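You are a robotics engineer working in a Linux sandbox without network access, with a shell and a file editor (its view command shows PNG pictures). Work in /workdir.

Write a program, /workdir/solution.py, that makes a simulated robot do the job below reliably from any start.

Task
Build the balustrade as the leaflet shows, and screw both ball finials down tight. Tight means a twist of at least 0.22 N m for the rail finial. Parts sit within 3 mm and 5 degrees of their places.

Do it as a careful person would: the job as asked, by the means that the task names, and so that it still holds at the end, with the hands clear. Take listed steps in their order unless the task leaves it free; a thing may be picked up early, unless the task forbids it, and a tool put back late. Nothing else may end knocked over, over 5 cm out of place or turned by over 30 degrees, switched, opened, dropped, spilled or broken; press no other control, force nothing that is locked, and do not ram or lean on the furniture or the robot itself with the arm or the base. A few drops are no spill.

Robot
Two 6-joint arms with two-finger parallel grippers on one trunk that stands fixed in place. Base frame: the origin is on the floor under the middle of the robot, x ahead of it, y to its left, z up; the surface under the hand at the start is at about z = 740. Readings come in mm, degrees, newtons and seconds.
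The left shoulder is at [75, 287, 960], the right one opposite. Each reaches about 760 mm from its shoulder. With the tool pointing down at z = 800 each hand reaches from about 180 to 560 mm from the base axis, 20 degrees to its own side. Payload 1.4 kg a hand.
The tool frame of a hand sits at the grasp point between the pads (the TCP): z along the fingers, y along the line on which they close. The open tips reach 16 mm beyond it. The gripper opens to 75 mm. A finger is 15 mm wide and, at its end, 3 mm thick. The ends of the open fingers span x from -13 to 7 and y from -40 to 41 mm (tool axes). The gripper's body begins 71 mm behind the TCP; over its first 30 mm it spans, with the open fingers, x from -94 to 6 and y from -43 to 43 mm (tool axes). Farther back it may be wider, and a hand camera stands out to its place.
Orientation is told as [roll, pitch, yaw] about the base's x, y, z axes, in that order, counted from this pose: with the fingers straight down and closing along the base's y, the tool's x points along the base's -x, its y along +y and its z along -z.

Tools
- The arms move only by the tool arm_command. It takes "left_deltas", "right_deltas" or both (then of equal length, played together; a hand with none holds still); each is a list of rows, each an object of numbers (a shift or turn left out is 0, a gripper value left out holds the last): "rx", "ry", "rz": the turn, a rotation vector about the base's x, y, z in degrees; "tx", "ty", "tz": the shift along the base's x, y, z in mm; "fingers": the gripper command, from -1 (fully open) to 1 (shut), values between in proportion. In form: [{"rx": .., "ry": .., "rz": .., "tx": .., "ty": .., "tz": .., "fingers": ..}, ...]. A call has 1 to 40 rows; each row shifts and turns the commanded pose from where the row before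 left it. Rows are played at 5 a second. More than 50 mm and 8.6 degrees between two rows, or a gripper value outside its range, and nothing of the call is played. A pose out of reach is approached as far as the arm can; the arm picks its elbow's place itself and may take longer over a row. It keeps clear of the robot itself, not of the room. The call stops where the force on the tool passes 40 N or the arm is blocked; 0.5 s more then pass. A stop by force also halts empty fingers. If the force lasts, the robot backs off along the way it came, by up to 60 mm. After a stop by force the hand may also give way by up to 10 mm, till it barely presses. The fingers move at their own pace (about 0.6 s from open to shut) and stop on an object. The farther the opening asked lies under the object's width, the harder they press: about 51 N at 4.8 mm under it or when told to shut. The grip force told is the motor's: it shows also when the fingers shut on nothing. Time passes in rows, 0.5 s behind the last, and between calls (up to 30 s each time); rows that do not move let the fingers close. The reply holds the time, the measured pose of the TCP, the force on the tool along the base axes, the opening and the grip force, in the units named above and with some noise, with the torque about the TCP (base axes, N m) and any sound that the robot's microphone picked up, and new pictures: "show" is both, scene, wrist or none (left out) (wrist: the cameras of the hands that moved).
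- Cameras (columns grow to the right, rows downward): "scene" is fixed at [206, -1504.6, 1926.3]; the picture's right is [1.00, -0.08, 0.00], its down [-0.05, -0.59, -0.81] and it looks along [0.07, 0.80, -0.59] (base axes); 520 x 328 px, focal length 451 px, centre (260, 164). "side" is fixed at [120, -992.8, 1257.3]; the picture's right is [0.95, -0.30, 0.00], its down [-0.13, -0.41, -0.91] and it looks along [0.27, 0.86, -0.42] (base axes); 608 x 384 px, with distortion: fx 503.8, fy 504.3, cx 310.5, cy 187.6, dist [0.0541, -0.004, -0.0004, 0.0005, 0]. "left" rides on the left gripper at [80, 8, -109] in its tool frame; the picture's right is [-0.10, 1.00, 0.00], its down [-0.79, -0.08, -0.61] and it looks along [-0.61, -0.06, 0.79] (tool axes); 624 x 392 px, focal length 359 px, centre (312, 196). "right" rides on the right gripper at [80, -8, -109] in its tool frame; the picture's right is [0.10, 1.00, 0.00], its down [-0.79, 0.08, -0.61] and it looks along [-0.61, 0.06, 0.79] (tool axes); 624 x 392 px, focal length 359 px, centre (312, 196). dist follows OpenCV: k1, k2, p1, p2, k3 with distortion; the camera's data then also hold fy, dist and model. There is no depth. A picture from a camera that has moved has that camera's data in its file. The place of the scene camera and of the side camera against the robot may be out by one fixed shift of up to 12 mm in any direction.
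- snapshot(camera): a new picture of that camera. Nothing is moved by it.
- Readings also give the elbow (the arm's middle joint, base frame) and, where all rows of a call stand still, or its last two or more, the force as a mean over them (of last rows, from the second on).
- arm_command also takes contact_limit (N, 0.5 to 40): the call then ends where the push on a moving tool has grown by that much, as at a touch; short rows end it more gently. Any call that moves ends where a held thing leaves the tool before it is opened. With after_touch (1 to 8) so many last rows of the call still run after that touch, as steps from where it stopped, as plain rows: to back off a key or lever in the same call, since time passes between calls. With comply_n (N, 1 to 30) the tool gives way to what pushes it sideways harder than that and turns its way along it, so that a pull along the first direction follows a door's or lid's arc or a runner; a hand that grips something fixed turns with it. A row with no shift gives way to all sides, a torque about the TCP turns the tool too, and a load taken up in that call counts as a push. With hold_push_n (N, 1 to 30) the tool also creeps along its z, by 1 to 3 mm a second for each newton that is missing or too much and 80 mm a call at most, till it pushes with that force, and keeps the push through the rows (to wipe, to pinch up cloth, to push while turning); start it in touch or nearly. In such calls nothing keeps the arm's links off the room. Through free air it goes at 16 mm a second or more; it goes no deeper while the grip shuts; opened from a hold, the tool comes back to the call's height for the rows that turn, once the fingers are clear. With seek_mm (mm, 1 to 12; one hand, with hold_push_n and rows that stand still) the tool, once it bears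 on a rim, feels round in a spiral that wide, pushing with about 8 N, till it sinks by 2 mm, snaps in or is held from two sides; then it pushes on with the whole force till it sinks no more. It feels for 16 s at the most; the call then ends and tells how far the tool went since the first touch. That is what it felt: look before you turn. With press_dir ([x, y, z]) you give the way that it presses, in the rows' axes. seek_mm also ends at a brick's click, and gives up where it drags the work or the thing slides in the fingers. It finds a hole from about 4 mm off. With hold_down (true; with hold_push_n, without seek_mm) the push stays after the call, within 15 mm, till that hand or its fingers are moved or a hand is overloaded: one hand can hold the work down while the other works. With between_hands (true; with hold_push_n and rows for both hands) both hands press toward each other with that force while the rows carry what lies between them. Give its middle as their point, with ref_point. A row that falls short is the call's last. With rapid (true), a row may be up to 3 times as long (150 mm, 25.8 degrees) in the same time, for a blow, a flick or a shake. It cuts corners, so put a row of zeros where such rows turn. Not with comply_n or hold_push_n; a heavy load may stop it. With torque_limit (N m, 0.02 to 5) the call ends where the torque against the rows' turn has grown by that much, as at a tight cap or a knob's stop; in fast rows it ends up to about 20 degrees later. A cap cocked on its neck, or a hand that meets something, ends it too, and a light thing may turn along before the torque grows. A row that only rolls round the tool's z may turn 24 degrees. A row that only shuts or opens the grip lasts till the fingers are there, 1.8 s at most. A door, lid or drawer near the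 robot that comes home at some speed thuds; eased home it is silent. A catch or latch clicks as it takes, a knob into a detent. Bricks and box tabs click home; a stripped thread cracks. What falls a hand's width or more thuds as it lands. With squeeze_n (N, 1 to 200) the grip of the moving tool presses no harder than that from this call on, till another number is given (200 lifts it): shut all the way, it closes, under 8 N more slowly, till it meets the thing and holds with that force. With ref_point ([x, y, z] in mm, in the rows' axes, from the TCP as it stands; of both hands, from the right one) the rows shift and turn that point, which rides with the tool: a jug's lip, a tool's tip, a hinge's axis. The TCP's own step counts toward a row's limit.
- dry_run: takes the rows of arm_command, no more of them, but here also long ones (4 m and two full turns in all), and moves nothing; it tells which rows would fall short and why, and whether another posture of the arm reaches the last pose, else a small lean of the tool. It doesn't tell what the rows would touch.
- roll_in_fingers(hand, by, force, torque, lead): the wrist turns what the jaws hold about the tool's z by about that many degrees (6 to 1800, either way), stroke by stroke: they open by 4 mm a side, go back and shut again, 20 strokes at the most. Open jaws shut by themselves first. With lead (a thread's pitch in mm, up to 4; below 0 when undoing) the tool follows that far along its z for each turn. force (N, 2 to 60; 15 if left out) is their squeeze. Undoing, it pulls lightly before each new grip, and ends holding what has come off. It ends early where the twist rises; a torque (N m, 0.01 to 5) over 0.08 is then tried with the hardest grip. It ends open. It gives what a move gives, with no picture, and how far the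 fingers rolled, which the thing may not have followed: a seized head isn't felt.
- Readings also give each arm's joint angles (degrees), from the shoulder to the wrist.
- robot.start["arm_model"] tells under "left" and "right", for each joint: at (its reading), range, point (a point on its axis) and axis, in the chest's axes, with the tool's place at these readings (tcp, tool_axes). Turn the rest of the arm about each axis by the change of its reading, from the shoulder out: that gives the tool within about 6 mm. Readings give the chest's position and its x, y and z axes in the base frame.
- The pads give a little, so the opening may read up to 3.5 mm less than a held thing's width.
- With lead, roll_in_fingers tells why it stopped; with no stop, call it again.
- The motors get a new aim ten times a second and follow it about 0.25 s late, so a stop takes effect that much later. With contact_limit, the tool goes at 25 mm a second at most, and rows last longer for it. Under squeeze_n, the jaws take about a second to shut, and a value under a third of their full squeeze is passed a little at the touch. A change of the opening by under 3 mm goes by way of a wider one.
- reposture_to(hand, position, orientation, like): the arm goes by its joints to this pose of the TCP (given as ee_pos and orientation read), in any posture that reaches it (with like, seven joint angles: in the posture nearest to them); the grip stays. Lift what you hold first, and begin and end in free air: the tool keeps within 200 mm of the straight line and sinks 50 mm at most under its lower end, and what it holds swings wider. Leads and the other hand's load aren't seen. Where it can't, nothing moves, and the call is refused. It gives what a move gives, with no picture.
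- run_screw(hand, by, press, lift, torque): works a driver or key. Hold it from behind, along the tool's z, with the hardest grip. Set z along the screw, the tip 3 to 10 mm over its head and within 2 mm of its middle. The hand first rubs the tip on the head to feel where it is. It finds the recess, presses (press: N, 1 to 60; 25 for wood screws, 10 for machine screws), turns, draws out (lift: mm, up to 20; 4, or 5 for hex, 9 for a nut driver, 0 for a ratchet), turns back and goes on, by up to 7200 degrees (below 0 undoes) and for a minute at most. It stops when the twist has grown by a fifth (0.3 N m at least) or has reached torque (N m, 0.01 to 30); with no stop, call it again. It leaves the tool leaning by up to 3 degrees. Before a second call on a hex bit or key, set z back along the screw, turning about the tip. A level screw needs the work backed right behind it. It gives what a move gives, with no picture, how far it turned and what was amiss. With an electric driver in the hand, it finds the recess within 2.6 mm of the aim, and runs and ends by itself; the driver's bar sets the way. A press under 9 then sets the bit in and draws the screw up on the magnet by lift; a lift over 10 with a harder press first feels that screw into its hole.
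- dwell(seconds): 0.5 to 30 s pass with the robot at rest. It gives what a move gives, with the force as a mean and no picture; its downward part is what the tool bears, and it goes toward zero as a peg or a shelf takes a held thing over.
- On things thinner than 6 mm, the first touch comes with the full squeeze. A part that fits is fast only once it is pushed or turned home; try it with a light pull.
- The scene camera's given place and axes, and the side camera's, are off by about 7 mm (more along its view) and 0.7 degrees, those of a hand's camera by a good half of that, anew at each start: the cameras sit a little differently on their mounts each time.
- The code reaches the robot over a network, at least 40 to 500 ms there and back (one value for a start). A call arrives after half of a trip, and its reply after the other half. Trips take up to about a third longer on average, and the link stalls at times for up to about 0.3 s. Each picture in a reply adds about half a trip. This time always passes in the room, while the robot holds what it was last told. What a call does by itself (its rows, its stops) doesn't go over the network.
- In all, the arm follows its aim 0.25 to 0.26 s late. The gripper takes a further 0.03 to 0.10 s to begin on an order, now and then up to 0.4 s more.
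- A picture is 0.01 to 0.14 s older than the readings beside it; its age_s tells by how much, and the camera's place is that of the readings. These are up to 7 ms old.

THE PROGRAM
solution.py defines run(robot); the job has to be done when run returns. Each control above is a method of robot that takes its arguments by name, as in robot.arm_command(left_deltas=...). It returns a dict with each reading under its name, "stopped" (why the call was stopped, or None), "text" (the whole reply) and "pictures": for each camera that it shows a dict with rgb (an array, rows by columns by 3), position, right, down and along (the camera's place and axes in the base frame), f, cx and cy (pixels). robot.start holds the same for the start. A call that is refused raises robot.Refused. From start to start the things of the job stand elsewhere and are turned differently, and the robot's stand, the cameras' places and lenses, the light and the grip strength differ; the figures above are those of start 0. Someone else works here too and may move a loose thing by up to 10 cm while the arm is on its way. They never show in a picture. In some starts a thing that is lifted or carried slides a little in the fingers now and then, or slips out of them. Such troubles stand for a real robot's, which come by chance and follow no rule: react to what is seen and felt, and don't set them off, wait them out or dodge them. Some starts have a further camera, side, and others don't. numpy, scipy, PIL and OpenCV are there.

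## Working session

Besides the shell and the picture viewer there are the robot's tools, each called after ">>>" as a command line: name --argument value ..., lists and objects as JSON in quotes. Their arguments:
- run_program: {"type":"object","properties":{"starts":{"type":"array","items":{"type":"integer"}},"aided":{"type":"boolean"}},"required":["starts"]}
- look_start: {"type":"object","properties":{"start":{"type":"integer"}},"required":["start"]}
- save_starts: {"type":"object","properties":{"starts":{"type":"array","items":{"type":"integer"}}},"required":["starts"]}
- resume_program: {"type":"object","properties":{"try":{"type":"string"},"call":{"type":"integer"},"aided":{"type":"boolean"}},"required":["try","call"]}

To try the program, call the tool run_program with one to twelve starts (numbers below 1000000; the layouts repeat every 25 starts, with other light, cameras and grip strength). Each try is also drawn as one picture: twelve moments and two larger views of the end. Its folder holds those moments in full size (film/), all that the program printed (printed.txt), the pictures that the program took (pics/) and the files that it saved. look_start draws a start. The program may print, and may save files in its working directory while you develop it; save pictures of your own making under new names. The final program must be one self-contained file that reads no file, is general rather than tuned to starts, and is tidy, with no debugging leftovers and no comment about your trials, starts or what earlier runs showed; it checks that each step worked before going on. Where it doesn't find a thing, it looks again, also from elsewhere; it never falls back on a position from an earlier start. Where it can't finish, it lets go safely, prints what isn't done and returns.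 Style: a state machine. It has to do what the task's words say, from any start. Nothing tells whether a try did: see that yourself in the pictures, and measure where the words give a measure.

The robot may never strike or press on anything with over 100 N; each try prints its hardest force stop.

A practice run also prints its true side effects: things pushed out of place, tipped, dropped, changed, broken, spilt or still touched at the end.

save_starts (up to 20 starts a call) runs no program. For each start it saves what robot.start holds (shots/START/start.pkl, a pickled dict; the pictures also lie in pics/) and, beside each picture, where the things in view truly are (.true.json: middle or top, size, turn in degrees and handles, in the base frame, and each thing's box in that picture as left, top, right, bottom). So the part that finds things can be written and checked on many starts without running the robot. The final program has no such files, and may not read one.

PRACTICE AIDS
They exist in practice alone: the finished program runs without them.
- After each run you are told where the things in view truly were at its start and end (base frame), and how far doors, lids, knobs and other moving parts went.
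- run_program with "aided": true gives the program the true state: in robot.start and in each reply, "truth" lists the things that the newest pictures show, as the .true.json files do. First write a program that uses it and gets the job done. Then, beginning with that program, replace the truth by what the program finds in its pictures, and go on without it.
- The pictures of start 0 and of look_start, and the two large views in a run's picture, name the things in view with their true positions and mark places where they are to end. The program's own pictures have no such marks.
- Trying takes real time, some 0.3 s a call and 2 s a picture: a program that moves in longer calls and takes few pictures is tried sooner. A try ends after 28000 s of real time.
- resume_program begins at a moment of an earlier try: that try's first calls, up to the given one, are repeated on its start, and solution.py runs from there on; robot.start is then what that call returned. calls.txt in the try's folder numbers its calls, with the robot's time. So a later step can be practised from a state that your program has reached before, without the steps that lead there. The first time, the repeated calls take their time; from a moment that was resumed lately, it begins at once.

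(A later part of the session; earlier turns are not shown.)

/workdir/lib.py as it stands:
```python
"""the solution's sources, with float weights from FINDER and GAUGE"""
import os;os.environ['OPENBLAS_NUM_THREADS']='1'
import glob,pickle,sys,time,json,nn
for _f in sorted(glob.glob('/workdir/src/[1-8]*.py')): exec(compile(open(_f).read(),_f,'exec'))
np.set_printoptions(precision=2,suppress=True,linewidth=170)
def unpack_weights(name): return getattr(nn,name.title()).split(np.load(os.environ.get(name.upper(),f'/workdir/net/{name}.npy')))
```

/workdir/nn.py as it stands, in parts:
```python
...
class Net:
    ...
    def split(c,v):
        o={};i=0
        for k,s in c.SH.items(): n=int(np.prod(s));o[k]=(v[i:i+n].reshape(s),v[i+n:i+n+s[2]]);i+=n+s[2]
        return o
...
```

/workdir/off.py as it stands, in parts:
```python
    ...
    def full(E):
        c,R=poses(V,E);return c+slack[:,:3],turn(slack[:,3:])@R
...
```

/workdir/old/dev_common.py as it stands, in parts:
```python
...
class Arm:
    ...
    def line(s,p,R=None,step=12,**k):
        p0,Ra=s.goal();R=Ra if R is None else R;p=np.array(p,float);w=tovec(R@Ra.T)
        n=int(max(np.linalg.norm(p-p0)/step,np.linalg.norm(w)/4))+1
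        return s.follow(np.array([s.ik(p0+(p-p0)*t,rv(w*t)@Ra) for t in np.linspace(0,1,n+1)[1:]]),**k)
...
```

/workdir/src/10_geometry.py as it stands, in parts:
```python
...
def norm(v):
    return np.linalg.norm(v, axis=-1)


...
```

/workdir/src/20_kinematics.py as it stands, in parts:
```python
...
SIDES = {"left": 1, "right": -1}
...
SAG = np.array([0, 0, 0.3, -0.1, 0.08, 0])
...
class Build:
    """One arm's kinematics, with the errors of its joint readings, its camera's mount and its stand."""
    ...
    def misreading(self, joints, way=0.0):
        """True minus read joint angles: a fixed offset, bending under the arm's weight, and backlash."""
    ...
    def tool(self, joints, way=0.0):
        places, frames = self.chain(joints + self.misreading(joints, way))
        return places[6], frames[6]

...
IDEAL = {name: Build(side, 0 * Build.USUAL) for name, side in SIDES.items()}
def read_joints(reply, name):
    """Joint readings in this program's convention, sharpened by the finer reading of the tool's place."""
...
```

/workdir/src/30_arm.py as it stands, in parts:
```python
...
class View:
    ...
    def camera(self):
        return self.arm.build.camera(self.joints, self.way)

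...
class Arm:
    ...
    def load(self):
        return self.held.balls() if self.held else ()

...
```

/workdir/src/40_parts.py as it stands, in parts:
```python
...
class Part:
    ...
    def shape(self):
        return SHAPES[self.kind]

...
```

```bash
cd /workdir; for n in 50 52 53 57 65 51; do echo "== $n"; cut -c1-330 runs/014_start$n/dev.txt; done
```

```text
== 50
141/54 PICK cover L-30 [214. 286. 764.] t0  e [2.6 1.6 0.1] gap 48.5
189/72 FIT x-125 drop45 load [ 4.2  0.  11.4] e [-0.3  2.1  1.2] seen ['no'] entry true [-1.2 -0.4] z178 t1 rel true [-0.2 -0.4] z93 t1
200/78 CHECK look None true [0.9 0.5] z49 t0 Step 2: the cover is in place.
223/84 PICK cover R55 [320. 244. 764.] t0  Trouble: the right arm was held up: out of reach.
259/95 PICK cover R55 [320. 244. 764.] t0  Trouble: the right arm was held up: out of reach.
295/106 PICK cover R55 [320. 244. 764.] t0  Trouble: the right arm was held up: out of reach.
331/117 PICK cover R55 [320. 244. 764.] t0  Trouble: the right arm was held up: out of reach.
== 52
152/57 PLACE_BASE tow left -1 [-29.   8.] [514.8 -37.3  89.1] -> [500.5 -30.6  82.4] now [500.2 -31.2  82.7]
187/69 PICK cover R50 [386.  71. 749.] t0  e [-0.2  0.7  0. ] gap 48.2
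233/89 FIT x-125 drop60 load [ 2.   0.  10.1] e [-0.5  0.4 -0.9] seen ['no'] entry true [-1.   0.6] z180 t0 rel true [-1.   0.6] z109 t1
236/91 CHECK look 48.4 true [-0.   0.8] z49 t0 Step 2: the cover is in place.
268/102 PICK cover L45 [586. 258. 749.] t0  e [ 0.6  0.1 -0.1] gap 48.5
306/117 FIT x125 drop80 load [1.1 0.  9.4] e [1.6 0.8 0.1] seen ['no'] entry true [ 0.  -0.8] z181 t0 rel true [-0.1  0.2] z129 t0
310/119 CHECK look 49.2 true [-0.1  0.2] z49 t0 Step 2: the cover is in place.
333/128 PICK rod L70 [498. 355. 837.] t0  e [-0.1  0.1  0.2] gap 10.8
390/149 FIT x0 drop0 load [39.3  0.  16. ] e [ 0.8 -0.9  2.1] seen ['no', 'no'] entry true [0. 0.] z126 t1 WIGGLE 2 5.8 WIGGLE 3.5 5.8 WIGGLE 2 4.1 WIGGLE 3.5 4.3 WIGGLE 5 4.4 Trouble: the rod does not go in.
436/169 FIT x0 drop0 load [37.5  0.1 14.1] e [-0.5 -0.  -0.9] seen ['no', 0] entry true [-0.1  1. ] z125 t0 WIGGLE 2 7.7 WIGGLE 2 6.1 WIGGLE 3.5 6.6 WIGGLE 5 6.3 Trouble: the rod does not go in.
498/195 FIT x0 drop0 load [39.6  0.1 15.2] e [ 3.1  1.1 -1.3] seen [0, -4] entry true [0.7 2.1] z125 t2 WIGGLE 2 6.1 WIGGLE 2 4.8 WIGGLE 3.5 5.1 WIGGLE 5 4.9 Trouble: the rod does not go in.
558/221 FIT x0 drop0 load [39.4  0.1 15.1] e [ 2.8  1.5 -0.8] seen [-4, -8] entry true [0.7 2.1] z124 t1 WIGGLE 2 4.8 WIGGLE 2 5.1 WIGGLE 3.5 5.5 WIGGLE 5 5.4 Trouble: the rod does not go in.
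== 53
135/52 PICK cover R55 [267. 269. 764.] t0  Trouble: the right arm was held up: out of reach.
177/69 PICK cover L50 [252. 495. 749.] t0  e [ 0.4 -0.9  0.2] gap 48.6
235/89 FIT x-125 drop60 load [ 1.8  0.  10.3] e [ 0.2  0.4 -1.4] seen [0] entry true [2. 1.] z180 t0 WIGGLE 2 6.0 WIGGLE 2 5.6 WIGGLE 2 7.0 rel true [0. 1.] z112 t0
249/92 CHECK look 48.4 true [0. 0.] z49 t0 Step 2: the cover is in place.
280/101 PICK cover R55 [268. 269. 764.] t0  Trouble: the right arm was held up: out of reach.
322/117 PICK cover R55 [268. 269. 764.] t0  Trouble: the right arm was held up: out of reach.
376/137 PICK cover R55 [268. 269. 764.] t0  e [-0.4  0.   0.1] gap 48.1 Trouble: the right arm was held up: out of reach.
== 57
136/53 PICK cover L50 [370. 529. 749.] t0  e [-0.7 -1.4  0.1] gap 48.1
189/74 FIT x-125 drop60 load [ 1.7  0.  10. ] e [ 0.3  1.3 -0.6] seen ['no'] entry true [-1.  1.] z178 t0 WIGGLE 2 8.5 rel true [-1.  0.] z110 t0
193/76 CHECK look 49.4 true [0. 0.] z49 t0 Step 2: the cover is in place.
219/87 PICK cover L55 [373. 308. 764.] t0  e [-0.2 -0.4 -0.1] gap 48.4
265/107 FIT x125 drop15 load [2.2 0.  9.9] e [-1.1  1.2 -1.3] seen ['no'] entry true [-1. -0.] z180 t0 rel true [ 1. -0.] z65 t0
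268/109 CHECK look 49.4 true [ 0. -0.] z49 t0 Step 2: the cover is in place.
293/118 PICK rod L70 [509. 365. 838.] t0  e [ 0.1 -0.   0.5] gap 11.0
345/137 FIT x0 drop0 load [40.7  0.  16.4] e [1.3 0.9 2.7] seen ['no', 'no'] entry true [-1.  0.] z126 t2 WIGGLE 2 9.2 WIGGLE 3.5 9.1 WIGGLE 2 5.5 WIGGLE 3.5 6.1 WIGGLE 5 6.0 Trouble: the rod does not go in.
407/163 FIT x0 drop0 load [40.7  0.  16.4] e [ 1.5 -2.  -0.5] seen ['no', 'no'] entry true [4. 4.] z125 t3 WIGGLE 2 7.9 WIGGLE 2 5.1 WIGGLE 3.5 5.5 WIGGLE 5 5.7 Trouble: the rod does not go in.
468/189 FIT x0 drop0 load [40.7  0.  16.4] e [ 1.7 -3.5 -0.4] seen ['no', 'no'] entry true [2. 4.] z125 t2 WIGGLE 2 7.2 WIGGLE 2 5.3 WIGGLE 3.5 5.5 WIGGLE 5 5.5 Trouble: the rod does not go in.
529/215 FIT x0 drop0 load [40.7  0.  16.4] e [ 0.7 -2.1 -0.7] seen ['no', 'no'] entry true [3. 3.] z124 t2 WIGGLE 2 6.9 WIGGLE 2 5.1 WIGGLE 3.5 5.6 WIGGLE 5 5.6 Trouble: the rod does not go in.
== 65
125/50 PICK cover L55 [280. 238. 764.] t0  e [ 1.2 -0.   0. ] gap 48.7
173/72 FIT x-125 drop15 load [ 1.6  0.  10.4] e [ 1.2 -1.6 -1. ] seen ['no'] entry true [3. 1.] z177 t0 rel true [1. 0.] z67 t1
189/77 CHECK look 48.7 true [1. 0.] z49 t0 Step 2: the cover is in place.
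219/89 PICK cover L-35 [390. 379. 749.] t0  e [ 0.1  1.  -0.1] gap 47.9
257/105 FIT x125 drop30 load [ 2.3 -0.  11.9] e [-0.  -1.6 -0.3] seen [0] entry true [2. 1.] z179 t0 rel true [ 0. -0.] z80 t1
264/107 CHECK look 48.9 true [ 0. -0.] z49 t0 Step 2: the cover is in place.
298/119 PICK rod R70 [410. 155. 837.] t0  e [ 0.1 -0.3 -0.2] gap 10.7
335/134 FIT x0 drop0 load [40.2  0.  16.5] e [ 1.7 -2.2  0.5] seen ['no', 'no'] entry true [ 1. -1.] z127 t0 rel true [0. 0.] z97 t0
338/136 CHECK look 96.5 true [0. 0.] z97 t0 Step 3: the rod is in place.
365/146 PICK rod L65 [410. 275. 837.] t0  e [-0.3 -0.4 -0.6] gap 10.7
389/154 FIT x-60 drop0 load [43.3  0.1 15.3] e [-3.4  1.1 -0.8] seen ['no', 0]
410/162 FIT x-60 drop0 load [46.1  0.3  8.8] e [-8.6  5.3 -3.9] seen ['no', 0]
410/162 SET_DOWN Trouble: there is no place to set the rod down.
413/166 SET_DOWN Trouble: there is no place to set the rod down.
417/170 SET_DOWN Trouble: there is no place to set the rod down.
421/174 SET_DOWN Trouble: there is no place to set the rod down.
== 51
158/53 PICK cover L25 [497. 196. 749.] t0  e [ 0.1 -0.7 -0.1] gap 48.6
185/64 FIT x-125 drop100 load [ 1.6 -0.   8.6] e [ 1.  -1.7 -0.6] seen [0] entry true [ 1.  -0.8] z181 t0 rel true [ 1.  -0.8] z150 t0
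189/66 CHECK look 49.7 true [-0.  -0.8] z49 t0 Step 2: the cover is in place.
230/78 PICK cover R55 [275. 304. 764.] t0  e [ 0.2 -1.9 -0.9] gap 48.6
289/99 FIT x125 drop15 load [ 4.8  0.  10.3] e [-0.1 -0.9 -0.4] seen ['no'] entry true [1.1 1.8] z180 t0 rel true [ 0.  -0.2] z63 t0
294/101 CHECK look 49.6 true [ 0.  -0.2] z49 t0 Step 2: the cover is in place.
335/114 PICK rod L65 [436. 283. 837.] t0  e [ 0.  -0.4  0.3] gap 10.8
411/138 FIT x0 drop0 load [38.6  0.  21.3] e [-0.6  1.6 -0.3] seen ['no', 'no'] entry true [ 1. -0.] z127 t1 WIGGLE 2 6.8 WIGGLE 3.5 6.9 WIGGLE 5 6.4 WIGGLE 2 4.6 WIGGLE 3.5 5.1 WIGGLE 5 5.1 Trouble: the rod does not go in.
473/160 FIT x0 drop0 load [39.2  0.1 19.1] e [-0.1  3.2 -3.2] seen ['no', 0] entry true [-0. -1.] z124 t0 WIGGLE 2 5.1 WIGGLE 3.5 5.4 WIGGLE 5 5.4 Trouble: the rod does not go in.
532/182 FIT x0 drop0 load [39.2  0.1 19.2] e [ 1.3 -1.5  2. ] seen ['no', -4] entry true [-2.  0.] z126 t2 WIGGLE 2 7.0 WIGGLE 2 5.2 WIGGLE 3.5 5.1 WIGGLE 5 5.3 Trouble: the rod does not go in.
595/205 FIT x0 drop0 load [37.   0.2 17. ] e [-1.4 -0.  -0.3] seen ['no', 0] entry true [-0. -2.] z123 t1 WIGGLE 2 9.5 WIGGLE 2 7.9 WIGGLE 3.5 8.0 WIGGLE 5 8.0 Trouble: the rod does not go in.
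```

```bash
cd /workdir; cat > lg.py <<'E'
"""lg.py run_start first last [kind] : one line per call"""
from lib import *
L,V=pickle.load(open(glob.glob(f'runs/{sys.argv[1]}*/log.pkl')[0],'rb'));a,b=int(sys.argv[2]),int(sys.argv[3]);kind=sys.argv[4] if len(sys.argv)>4 else None
np.set_printoptions(precision=1);t=0
for n,name,k,r,st,A in L:
    if a<=n<=b and 'clock' in r:
        h=k.get('hand') or('left' if 'left_deltas' in k else 'right');j=read_joints(r,h);cmd,goal,E=A[h];B=Build(SIDES[h],E);p=B.tool(j)[0]
        T=[x for x in r.get('truth') or [] if kind and kind in x['name']];T=min(T,key=lambda x:norm(p-x['centre']),default=None)
        print(n,'%.1fs'%(r['clock']-t),h[0],k.get(h+'_deltas',name),'P' if 'show' in k else '',p,'miss',p-B.tool(goal)[0],'dj',j-goal,'F',np.array(r[h+'_ft_force']).round(),'g',r[h+'_finger_gap'],*(([int(x) for x in T['centre']],T['tilt']) if T else ()),*((j,r['stopped'],[x for x in r['text'].split('\n') if 'reach' in x]) if r['stopped'] or 'reach' in r['text'] else ()))
    t=r.get('clock',t)
E
python3 lg.py 014_start50 80 86 | cut -c1-520; python3 lg.py 014_start52 128 149 plain
```

```text
80 0.9s l 1 P [326.4 250.  857.6] miss [ 0.9 -1.8 -0.4] dj [-0.4  0.3 -0.1 -0.2  0.2  0. ] F [ 3. -2.  0.] g 65.4
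81 7.7s l 33  [ 178.7  559.  1122.5] miss [-1.2 -1.6 -0.4] dj [-0.1 -0.5  0.5 -0.1  0.3 -0. ] F [ 1. -1. -3.] g 65.4
82 8.9s r 40  [322.5 234.6 835.5] miss [ 8.7 -6.  18.3] dj [-1.  -2.2 -0.3  2.5  0.2  0.5] F [-1. -6.  0.] g 64.8
83 0.9s r 2  [322.9 237.8 836.7] miss [ 9.1 -2.8 19.4] dj [-0.9 -2.  -0.3  1.4 -0.2  0.2] F [-2. -5.  1.] g 64.8 [ 72.6  52.6 -17.2 -80.4 -38.8 -37.7] None ["right hand out of reach, approached as far as the arm can: row 1 (row 1: the arm would meet the robot's body; short by 13.0 mm and 0.0 degrees)"]
84 0.9s r reposture_to  [323.3 237.8 836.9] miss [ 0.4 -0.   0.2] dj [-0.   0.  -0.  -0.  -0.   0.1] F [-0. -1. -0.] g 64.8
85 1.6s l 4  [ 178.4  558.  1124. ] miss [-0.2 -1.   1.5] dj [-0.  -0.1 -0.3  0.3 -0.   0.2] F [1. 1. 1.] g 75.0
86 1.0s l 1  [ 178.4  558.  1123.8] miss [-0.2 -0.8  1.4] dj [-0.  -0.1 -0.2  0.2  0.1  0.2] F [1. 1. 2.] g 75.0
128 1.8s l 6  [495.3 355.7 920. ] miss [-1.1 -0.1 -5.7] dj [ 0.   0.6  0.5 -0.7  0.1 -0. ] F [-0. -0. -3.] g 10.8 [497, 355, 877] 1
129 4.7s l 20  [499.5 -28.6 927.5] miss [1.  1.1 1.1] dj [ 0.  -0.2 -0.1  0.4  0.6  0.5] F [1. 1. 1.] g 10.8 [501, -29, 886] 0
130 0.8s l 1 P [499.5 -28.6 927.3] miss [0.9 1.1 0.9] dj [ 0.  -0.2 -0.1  0.4  0.6  0.5] F [0. 1. 1.] g 10.8 [501, -29, 886] 0
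131 6.1s r 25  [ 427.8 -106.5  859.5] miss [0.7 3.9 3.7] dj [ 0.3 -0.3 -0.4  0.2  0.2 -0.1] F [-3. -2.  2.] g 65.2 [500, -29, 884] 0
132 0.9s r 1 P [ 427.9 -106.4  859.2] miss [0.8 4.  3.4] dj [ 0.3 -0.2 -0.5  0.2  0.1 -0.2] F [-2. -2.  1.] g 65.2 [500, -29, 884] 0
133 0.9s l 1 P [498.8 -28.9 926.1] miss [-0.2  0.6 -0.6] dj [-0.1 -0.1  0.   0.4  0.6  0.5] F [0. 0. 1.] g 10.8 [500, -29, 884] 1
134 1.4s r 3  [ 427.9 -108.2  858.4] miss [0.6 2.2 2.6] dj [ 0.3 -0.1 -0.3  0.1 -0.2  0.5] F [-1. -3.  2.] g 65.2 [500, -29, 884] 1
135 0.8s r 1 P [ 427.9 -108.1  858.4] miss [0.7 2.3 2.6] dj [ 0.3 -0.1 -0.4  0.1 -0.2  0.5] F [-4. -3.  1.] g 65.2 [500, -29, 884] 1
136 6.4s r 25  [ 162.4 -582.  1139.6] miss [-1.  -1.5  0.1] dj [-0.2  0.   0.1 -0.3 -0.2 -0. ] F [-0.  2. -4.] g 65.2 [499, -29, 882] 1
137 2.4s l 9  [500.8 -29.1 914.3] miss [1.8 0.8 5.9] dj [ 0.  -0.7 -0.1  0.1  0.6  0.6] F [0. 0. 2.] g 10.8 [503, -30, 873] 1
138 2.4s l 9  [499.  -31.  908.4] miss [ 0.  -1.2  0. ] dj [-0.2  0.1 -0.3  0.3  0.3  0.1] F [1. 1. 2.] g 10.8 [501, -31, 867] 0
139 2.4s l 9  [498.3 -31.1 908.2] miss [-0.6 -1.3 -0.2] dj [-0.1  0.1 -0.1  0.  -0.1  0.2] F [1. 0. 2.] g 10.8 [500, -31, 866] 1
140 2.5s l 9  [498.3 -30.1 907.5] miss [-0.7 -0.3 -0.9] dj [-0.   0.1  0.2 -0.4 -0.   0.5] F [ 1. -1.  1.] g 10.8 [500, -31, 866] 1
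141 1.6s l 5  [498.6 -30.4 899.7] miss [-0.3 -0.6  5.3] dj [-0.  -0.7  0.1  0.1  0.1  0.6] F [-1.  2.  5.] g 10.8 [500, -31, 858] 1
142 3.8s l 16  [498.2 -31.9 899.5] miss [-0.8 -2.1  5.1] dj [-0.  -0.4 -0.3  0.2 -0.7  0. ] F [2. 0. 4.] g 10.8 [500, -31, 858] 0
143 3.8s l 16  [497.  -32.5 885.2] miss [-1.9 -2.7 -9.2] dj [-0.4  1.3  0.2 -1.1 -0.1 -1. ] F [ 4. -3. -0.] g 10.8 [499, -32, 843] 1
144 1.4s l 4  [496.8 -32.9 878.6] miss [-2.1 -3.1  3.7] dj [-0.4 -0.5 -0.1  0.5 -0.3 -1.2] F [-0.  2.  3.] g 10.8 [499, -32, 837] 1
145 3.8s l 16  [497.8 -31.9 878.5] miss [-1.1 -2.1  3.6] dj [-0.1 -0.3 -0.  -0.1 -0.7 -0.3] F [ 1. -2.  3.] g 10.8 [500, -31, 837] 0
146 3.8s l 16  [497.9 -31.8 878.5] miss [-1.1 -2.   3.6] dj [ 0.1 -0.1  0.2 -1.  -1.1 -0.1] F [ 2. -1.  3.] g 10.8 [500, -31, 837] 0
147 3.8s l 16  [498.6 -32.7 878.5] miss [-0.4 -2.9  3.6] dj [ 0.1  0.1 -0.1 -1.1 -1.3 -0.1] F [2. 0. 3.] g 10.8 [500, -32, 837] 1
148 0.9s l 1  [499.2 -32.5 879.3] miss [0.7 0.2 0.8] dj [ 0.1 -0.  -0.  -0.1 -0.   0. ] F [-1.  2.  1.] g 10.8 [500, -32, 837] 1
149 1.6s l 5  [500.6 -29.6 919.1] miss [ 1.6  0.2 -7.3] dj [ 0.   1.1  0.3 -1.3  0.2 -0. ] F [-0.  1. -4.] g 10.8 [500, -29, 876] 2
```

```bash
cd /workdir; ls runs/014_start53/film runs/014_start53/pics | head -30; python3 lg.py 014_start53 1 140 | grep reach | cut -c1-420; cat mont.py
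```

```text
runs/014_start53/film:
00_0s.png
01_19s.png
02_43s.png
03_66s.png
04_90s.png
05_112s.png
06_149s.png
07_185s.png
08_225s.png
09_276s.png
10_336s.png
11_377s.png

runs/014_start53/pics:
000_left.json
000_left.png
000_right.json
000_right.png
000_scene.json
000_scene.png
000_side.json
000_side.png
008_left.json
008_left.png
011_left.json
011_left.png
013_left.json
013_left.png
016_left.json
51 0.9s r 9  [263.4 262.9 805.2] miss [-0.4  0.4 33. ] dj [-0.  -4.5 -0.5  5.1  0.   0.3] F [ 0. -0.  2.] g 64.8 [  72.8   49.5   -1.1 -104.4   -9.6  -11.9] None ["right hand out of reach, approached as far as the arm can: row 1 (row 1: the arm would meet the robot's body; short by 6.0 mm and 0.0 degrees)"]
100 1.8s r 9  [264.1 262.4 807. ] miss [ 0.1 -0.1  6.8] dj [ 0.  -0.9 -0.3  1.2 -0.2  0.1] F [ 1. -0.  2.] g 64.8 [  72.7   49.3   -1.1 -104.2   -9.8  -12. ] None ["right hand out of reach, approached as far as the arm can: row 6 (row 6: the arm would meet the robot's body; short by 4.0 mm and 0.0 degrees)"]
116 0.9s r 9  [263.8 264.  803.1] miss [-0.1  1.4 30.9] dj [-0.  -4.1 -0.6  4.5 -0.  -0.1] F [0. 0. 2.] g 64.8 [  72.7   50.    -1.3 -104.9   -9.7  -12.3] None ["right hand out of reach, approached as far as the arm can: row 1 (row 1: the arm would meet the robot's body; short by 6.0 mm and 0.0 degrees)"]
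136 0.9s r 6  [263.3 263.3 774.3] miss [ -0.6   0.7 -42.9] dj [ 0.2  5.8  0.7 -6.8 -0.2 -0.4] F [ 1.  3. -1.] g 48.1 [  72.8   53.8   -0.6 -109.6   -9.8  -12.6] None ["right hand out of reach, approached as far as the arm can: row 1 (row 1: the arm would meet the robot's body; short by 5.0 mm and 0.0 degrees)"]
import sys,cv2,numpy as np
# usage: mont.py out cols scale rot files...
out,cols,sc,rot=sys.argv[1],int(sys.argv[2]),float(sys.argv[3]),int(sys.argv[4])
ims=[]
for f in sys.argv[5:]:
    im=cv2.imread(f)
    if rot: im=im[::-1,::-1]
    im=cv2.resize(im,(int(624*sc),int(392*sc)),interpolation=cv2.INTER_CUBIC if sc>1 else cv2.INTER_AREA).copy()
    cv2.putText(im,f.split('/')[-1][:-4],(4,14),0,0.45,(0,255,0),1)
    ims.append(im)
while len(ims)%cols: ims.append(ims[0]*0)
cv2.imwrite(out,np.vstack([np.hstack(ims[i:i+cols]) for i in range(0,len(ims),cols)]))
```

View /workdir/runs/014_start53/film.png

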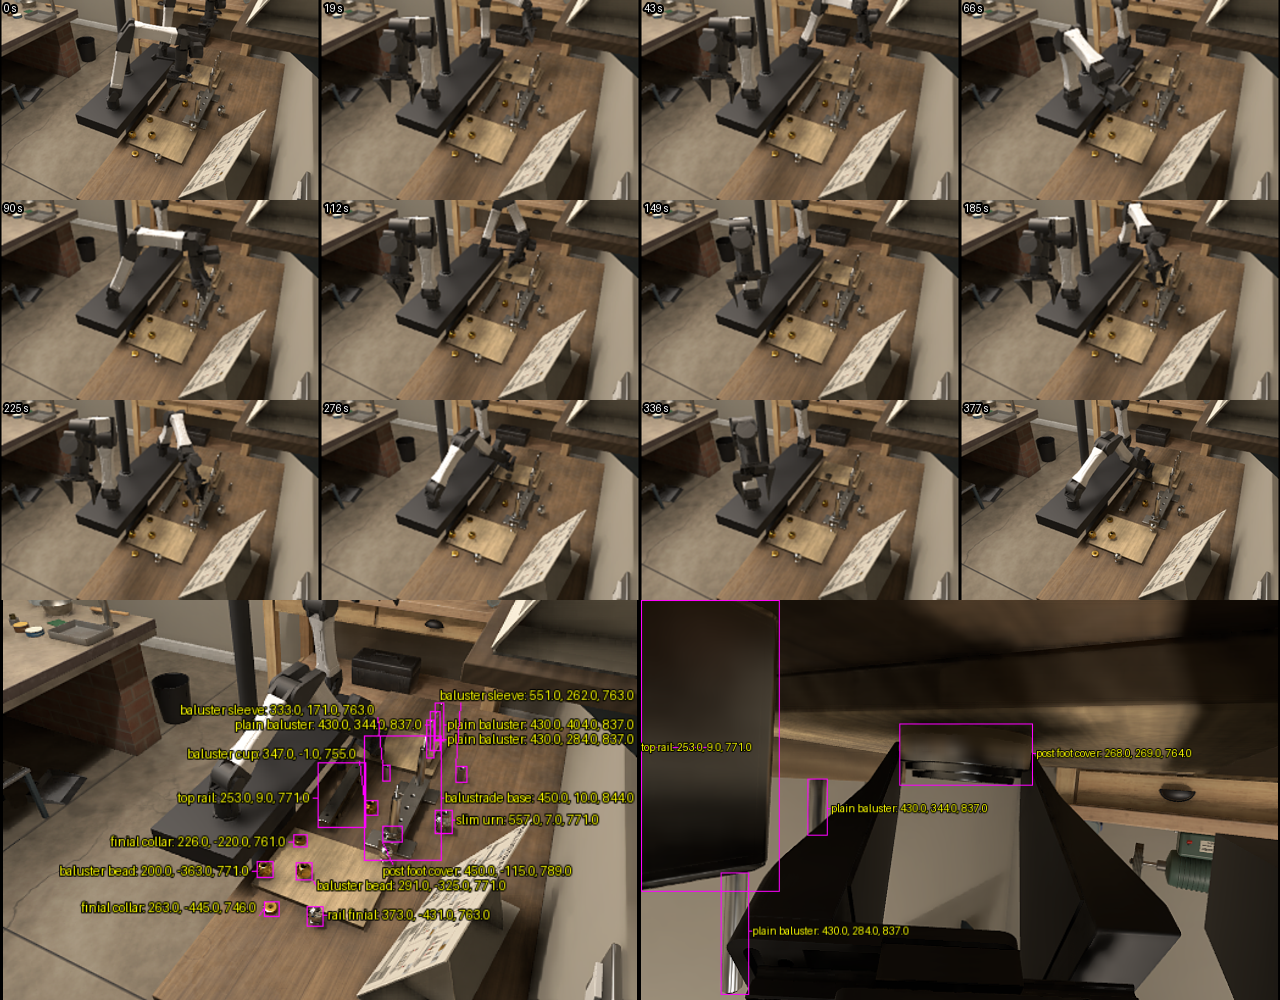

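```bash
cd /workdir; cat > fr.py <<'E'
from lib import *
def torque(B,j):
    e=np.zeros(30);e[18:24]=1;return Build(B.side,e).misreading(j)
def rows(pat):
  for f in sorted(glob.glob(pat)):
    L,V=pickle.load(open(f,'rb'));prev={};pc={}
    for (n,name,k,r,st,A),nx in zip(L,L[1:]):
        if 'clock' not in r: continue
        for h in SIDES:
            j=read_joints(r,h);cmd=nx[5][h][0]
            if h+'_deltas' in k and h in prev and not r['stopped'] and 'reach' not in r['text']: yield f,n,h,j,cmd,j-prev[h],cmd-pc[h],k[h+'_deltas'],A[h][1],r,st
            prev[h]=j;pc[h]=cmd
if __name__=='__main__':
  R=list(rows('runs/014*/log.pkl'));J,Cm,dJ,dC=[np.array([x[i] for x in R]) for i in(3,4,5,6)];T=torque(IDEAL['left'],J);E=Cm-J;N=np.array([x[7] for x in R])
  print([ (x[0][5:16],x[1],[l for l in x[9]['text'].split('\n') if 'ound' in l or 'hear' in l]) for x in R if 'thud' in x[9]['text'] or 'click' in x[9]['text']][:12])
  import matplotlib
E
sed -i '$d' fr.py; cat >> fr.py <<'E'
  im=np.full((600,1200,3),255,'B')
  for q in range(6):
    o=np.array([400*(q%3),300*(q//3)]);t=T[:,q] if q in(1,2,3,4) else J[:,1]+J[:,2];lo,hi=t.min(),t.max()
    for v in range(-3,4): cv2.line(im,tuple(o+[0,150-45*v]),tuple(o+[390,150-45*v]),(200,200,200) if v else (0,0,0))
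    cv2.putText(im,'j%d %.1f..%.1f'%(q+1,lo,hi),tuple(o+[5,12]),0,.45,(0,0,0))
    for i in range(len(J)):
        if N[i]>2: cv2.circle(im,tuple(o+np.int32([10+370*(t[i]-lo)/(hi-lo),150-45*E[i,q]])),2,(0,0,255) if dJ[i,q]>1 else (255,0,0) if dJ[i,q]<-1 else (0,180,0),-1)
  cv2.imwrite('v/t.png',im)
E
python3 fr.py
```

```text
[('014_start51', 63, ['heard: thud'])]
```

View /workdir/v/t.png

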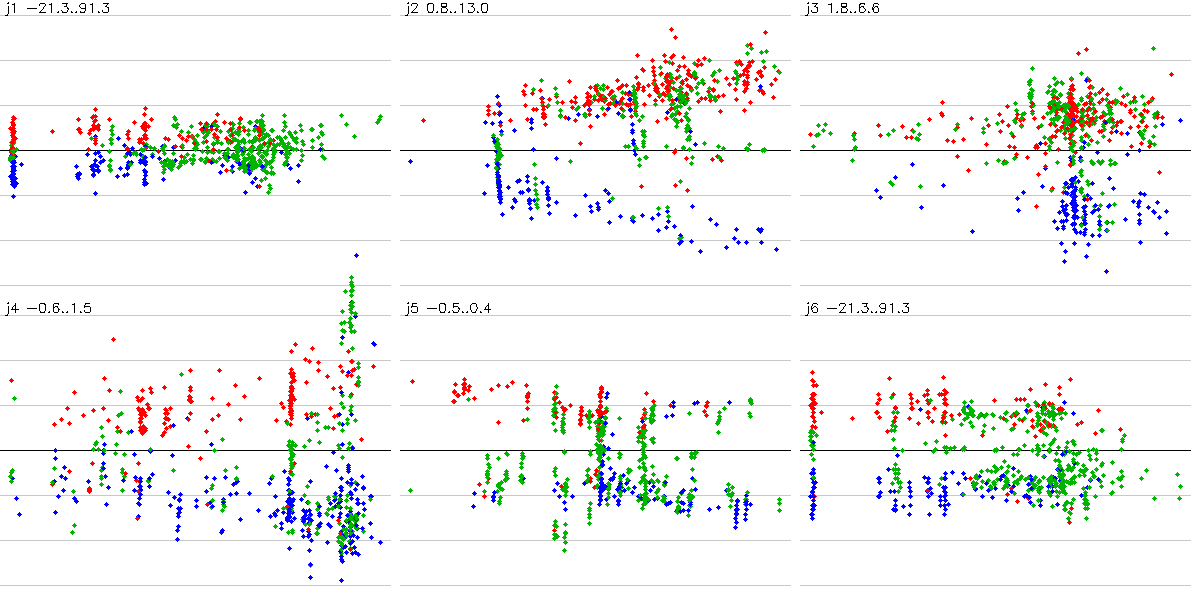

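```bash
cd /workdir; cat > t.py <<'E'
from fr import *
from scipy.optimize import least_squares
R=[x for x in rows('runs/014*/log.pkl') if x[7]>3 and x[7]!=16];J,Cm,dJ,dC=[np.array([x[i] for x in R]) for i in(3,4,5,6)];T=torque(IDEAL['left'],J);E=Cm-J;G=np.array([x[8] for x in R])
S=np.array([x[0]+x[2] for x in R]);free=np.array([x[9][x[2]+'_finger_force']<3 or x[9][x[2]+'_finger_gap']<3 for x in R]);N=np.array([x[7] for x in R])
for q in range(6):
    w=np.sign(Cm[:,q]-G[:,q]+SAG[q]);w=np.where(N==9,np.sign(E[:,q]),w);m=(abs(Cm[:,q]-G[:,q]+SAG[q])>.2)&free&(abs(E[:,q])>.12)&(w==np.sign(E[:,q]))
    X=np.c_[w,w*abs(T[:,q]),np.ones(len(w)),T[:,q]];fit=lambda X,y:least_squares(lambda p:np.r_[X@p-y,.05*p],np.zeros(X.shape[1]),loss='soft_l1',f_scale=.15).x
    p=fit(X[m],E[m,q]);r=E[:,q]-X@p;fr=X[:,:2]@p[:2];r2=r.copy();sc=[]
    for s in np.unique(S):
        k=m&(S==s);a=fit(np.c_[fr[k],fr[k]*0+1],r[k]);r2[k]-=a[0]*fr[k]+a[1];sc.append(a)
    md=lambda x:round(1.48*np.median(abs(x)),2)
    print(q,m.sum(),p.round(3),'res',md(r[m]),'per start',md(r2[m]),np.std(sc,0),'short',np.median((r*w)[m&(N==9)]).round(2),md(r2[m&(N==9)]),'long',np.median((r*w)[m&(N>14)]).round(2),md(r2[m&(N>14)]))
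E
python3 t.py; python3 lg.py 014_start57 44 76 | cut -c1-150
```

```text
0 301 [ 0.42 -0.   -0.01  0.  ] res 0.21 per start 0.15 [0.15 0.08] short -0.01 0.13 long 0.01 0.16
1 340 [ 0.35  0.12  0.09 -0.02] res 0.24 per start 0.23 [0.05 0.06] short 0.03 0.2 long -0.01 0.23
2 342 [ 0.09  0.17 -0.08 -0.02] res 0.31 per start 0.29 [0.09 0.09] short 0.03 0.23 long -0.05 0.29
3 336 [ 0.74  0.47 -0.06  0.09] res 0.38 per start 0.33 [0.1 0.1] short 0.01 0.4 long -0.04 0.24
4 332 [ 0.82  0.95  0.03 -0.42] res 0.2 per start 0.18 [0.09 0.06] short -0.09 0.17 long 0.04 0.2
5 341 [0.87 0.   0.04 0.  ] res 0.29 per start 0.22 [0.16 0.08] short -0.09 0.21 long 0.11 0.26
44 0.9s l 1 P [315.3 563.5 785.1] miss [2.8 1.2 2.3] dj [-0.  -0.3 -0.1 -0.2 -0.4  0.5] F [-0.  0.  2.] g 0.0
45 5.5s l 23  [362.8 530.  798.4] miss [-1.2 -0.8 -4.6] dj [ 0.1  0.8 -0.1 -0.  -0.  -0.3] F [ 2.  3. -2.] g 65.0
46 2.4s l 9  [365.6 530.4 788.1] miss [ 1.6 -0.4  2.1] dj [-0.2 -0.3  0.1 -0.1 -0.1 -0.3] F [0. 1. 2.] g 65.0
47 2.4s l 9  [362.8 532.  786.2] miss [-1.2  1.2  0.3] dj [ 0.2 -0.1  0.2 -0.1  0.1 -0.1] F [0. 0. 2.] g 65.0
48 0.9s l 1 P [362.8 531.9 786.3] miss [-1.2  1.1  0.4] dj [ 0.2 -0.1  0.2 -0.1 -0.  -0.1] F [-0.  0.  2.] g 65.0
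49 2.6s l 9  [362.4 530.1 758.1] miss [-1.5 -0.8  0.2] dj [ 0.1 -0.2  0.4 -0.  -0.  -0.1] F [0. 0. 3.] g 65.0
50 2.4s l 9  [363.5 532.8 757.9] miss [-0.5  1.8 -0. ] dj [ 0.3  0.1 -0.1 -0.2 -0.3 -0.5] F [1. 1. 2.] g 65.0
51 2.5s l 9  [363.4 531.2 756.7] miss [-0.5  0.2 -1.2] dj [ 0.2  0.3  0.1 -0.3 -0.4 -0.2] F [ 1. -0.  2.] g 65.0
52 1.5s l 1  [363.6 531.  756.7] miss [-0.4  0.1 -1.2] dj [ 0.2  0.3  0.2 -0.6 -0.5 -0.2] F [1. 1. 2.] g 48.1
53 1.9s l 6  [363.2 530.5 799.1] miss [-0.8 -0.4 -3.8] dj [ 0.2  0.8  0.2 -0.6 -0.5 -0.2] F [ 1. -0. -4.] g 48.1
54 7.0s l 31  [492.5 -64.3 993. ] miss [-2.6 -4.   5.4] dj [-0.4 -0.5  0.1 -0.4 -0.3  0.4] F [-5.  4. -3.] g 48.1
55 0.8s l 1 P [492.5 -64.4 993. ] miss [-2.7 -4.1  5.4] dj [-0.4 -0.5  0.1 -0.4 -0.3  0.4] F [-5.  4. -3.] g 48.1
56 6.4s r 28  [ 391.1 -114.8  991.6] miss [1.2 0.7 9. ] dj [ 0.2 -1.2 -0.2 -0.4 -0.5 -0.1] F [ 1. -0.  2.] g 0.0
57 0.8s r 1 P [ 391.2 -114.6  991.7] miss [1.3 0.8 9.2] dj [ 0.2 -1.2 -0.2 -0.5 -0.4  0. ] F [ 1. -1.  1.] g 0.0
58 1.0s l 1 P [493.8 -64.6 994.6] miss [-2.5 -5.1  6.2] dj [-0.5 -0.4 -0.2 -0.3 -0.2  0.4] F [-5.  4. -2.] g 48.1
59 2.2s r 7  [ 424.5 -136.5  988.6] miss [ 0.5 -1.5 -0.6] dj [-0.2  0.   0.   0.  -0.1 -0.4] F [ 4. -1. -0.] g 0.0
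60 0.9s r 1 P [ 424.9 -136.7  988.7] miss [ 0.9 -1.7 -0.5] dj [-0.1  0.   0.   0.  -0.5 -0.5] F [ 3.  0. -0.] g 0.0
61 5.5s r 23  [ 167.  -574.7 1137.4] miss [-1.8 -0.7  1.2] dj [-0.3 -0.  -0.2  0.  -0.   0.2] F [-1.  2. -3.] g 0.0
62 2.6s l 10  [494.6 -62.3 934.5] miss [-1.2 -2.4  6.9] dj [-0.2 -0.7 -0.  -0.1 -0.4 -0.3] F [ 1. -1.  2.] g 48.1
63 2.5s l 9  [496.1 -59.5 928.1] miss [0.4 0.4 0.5] dj [-0.  -0.1  0.1 -0.2  0.2 -0.3] F [-0. -1.  1.] g 48.1
64 2.4s l 9  [497.1 -61.1 929.5] miss [ 1.4 -1.2  1.9] dj [ 0.   0.2 -0.5  0.1 -0.1 -0. ] F [-0. -0.  3.] g 48.1
65 2.5s l 9  [496.4 -57.7 925.6] miss [ 0.6  2.2 -2. ] dj [ 0.3  0.1  0.1  0.1 -0.4 -0.2] F [ 0. -1.  1.] g 48.1
66 2.4s l 9  [495.2 -57.5 924. ] miss [-0.5  2.4 -3.6] dj [ 0.2  0.1  0.4 -0.  -0.1 -0.3] F [ 0. -1.  1.] g 48.1
67 2.4s l 9  [496.6 -59.  926.1] miss [ 0.8  0.9 -1.6] dj [ 0.2  0.1  0.3 -0.4 -0.3 -0.3] F [ 2. -1.  1.] g 48.1
68 1.7s l 5  [498.1 -58.4 921.7] miss [2.4 1.5 8. ] dj [ 0.3 -0.7 -0.3  0.2 -0.3 -0.4] F [-1.  1.  8.] g 48.1
69 4.0s l 16  [495.4 -58.5 906.4] miss [-0.4  1.4 -7.2] dj [ 0.1  0.6  0.2 -0.1 -0.2 -0.4] F [ 3. -2.  0.] g 48.1
70 1.5s l 4  [495.3 -59.9 897.7] miss [-0.5  0.   3. ] dj [ 0.  -0.4  0.   0.2 -0.3 -0.4] F [0. 1. 2.] g 48.1
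71 1.4s l 4  [496.  -60.  878.5] miss [ 0.3 -0.1  2.9] dj [ 0.1 -0.3 -0.1  0.2 -0.4 -0.4] F [ 0. -0.  2.] g 48.1
72 1.5s l 4  [496.1 -60.5 857.8] miss [ 0.4 -0.6  1.1] dj [ 0.1  0.1 -0.5  0.6 -0.4 -0.4] F [1. 0. 2.] g 48.1
73 1.4s l 4  [497.5 -60.9 859.4] miss [ 1.4 -0.4  1.7] dj [ 0.  -0.1  0.  -0.4  0.1 -0. ] F [-1.  0.  0.] g 65.0
74 2.4s l 9  [498.7 -61.6 982.5] miss [ 2.6 -1.1 -4.7] dj [ 0.   0.7 -0.1 -0.6  0.1 -0. ] F [ 0.  0. -3.] g 65.0
75 2.5s l 9  [441.  -47.6 877.6] miss [-0.2 -0.3  5. ] dj [-0.1 -0.8  0.4 -0.2  0.2  0.2] F [-2.  4. -0.] g 65.0
76 0.9s l 1 P [441.1 -47.6 877.6] miss [-0.  -0.3  5. ] dj [-0.1 -0.8  0.4 -0.2  0.3  0.4] F [-3.  4.  0.] g 65.0
```

```bash
cd /workdir; cat > vw.py <<'E'
"""vw.py run_start first last [scale] [state]: pictures with sightings (green), marks (red) and truth (blue)"""
from lib import *
def load(d):
    L,V=pickle.load(open(d+'/log.pkl','rb'));files={h:sorted(glob.glob(f'{d}/pics/*_{h}.png'),key=lambda f:int(os.path.basename(f).split('_')[0]))[1:] for h in SIDES};c={h:0 for h in SIDES}
    for v in V: v['file']=files[v['h']][c[v['h']]];c[v['h']]+=1
    return L,V
def draw(v,sc=.66,flip=True):
    im=(255*(cv2.imread(v['file'])/255)**.7).astype('B')[::-1,::-1].copy();c,R=Build(SIDES[v['h']],v['E'][int(v['h']=='right')]).camera(v['j'],v['way']);im=cv2.resize(im,None,fx=sc,fy=sc,interpolation=cv2.INTER_AREA)
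    P=lambda q:tuple(np.int32(np.clip((-q[:2]/q[2]*359.4+[312,196])*sc,-999,1999)))
    for k,ray,d,b,ax,se,q in v['S']: cv2.circle(im,P(ray),int(SPANS[k]/d*359*sc),(0,255,0));cv2.putText(im,'%s%d'%(k[:3],9.9*q),P(ray),0,.35,(0,255,0))
    for k,car,val,p,ax,cr,seen,sg in v['marks']:
        q=(p-c)@R
        if k!='base' and q[2]>20: cv2.drawMarker(im,P(q),(0,255,255) if car else (0,0,255),1,7)
    for t in v['truth'] or []:
        q=(t['centre']-c)@R
        if q[2]>20: cv2.circle(im,P(q),2,(255,80,0),-1)
    cv2.putText(im,'%s %d %s'%(v['file'].split('_start')[1].split('/')[0],v['call'],v['h']),(3,12),0,.4,(255,255,255));return im
def sheet(ims,cols=3,out='v/t.png'):
    while len(ims)%cols: ims.append(ims[0]*0)
    cv2.imwrite(out,np.vstack([np.hstack(ims[i:i+cols]) for i in range(0,len(ims),cols)]))
if __name__=='__main__':
    ims=[]
    for a in sys.argv[1:]:
        r,lo,hi=a.split(':');L,V=load(glob.glob('runs/'+r.replace('_','_start'))[0]);ims+=[draw(v,float(os.environ.get('SC',.66))) for v in V if int(lo)<=v['call']<=int(hi)]
    sheet(ims,int(os.environ.get('COLS',3)))
E
python3 vw.py 014_65:147:162 014_57:119:124
```

```text
(no output)
```

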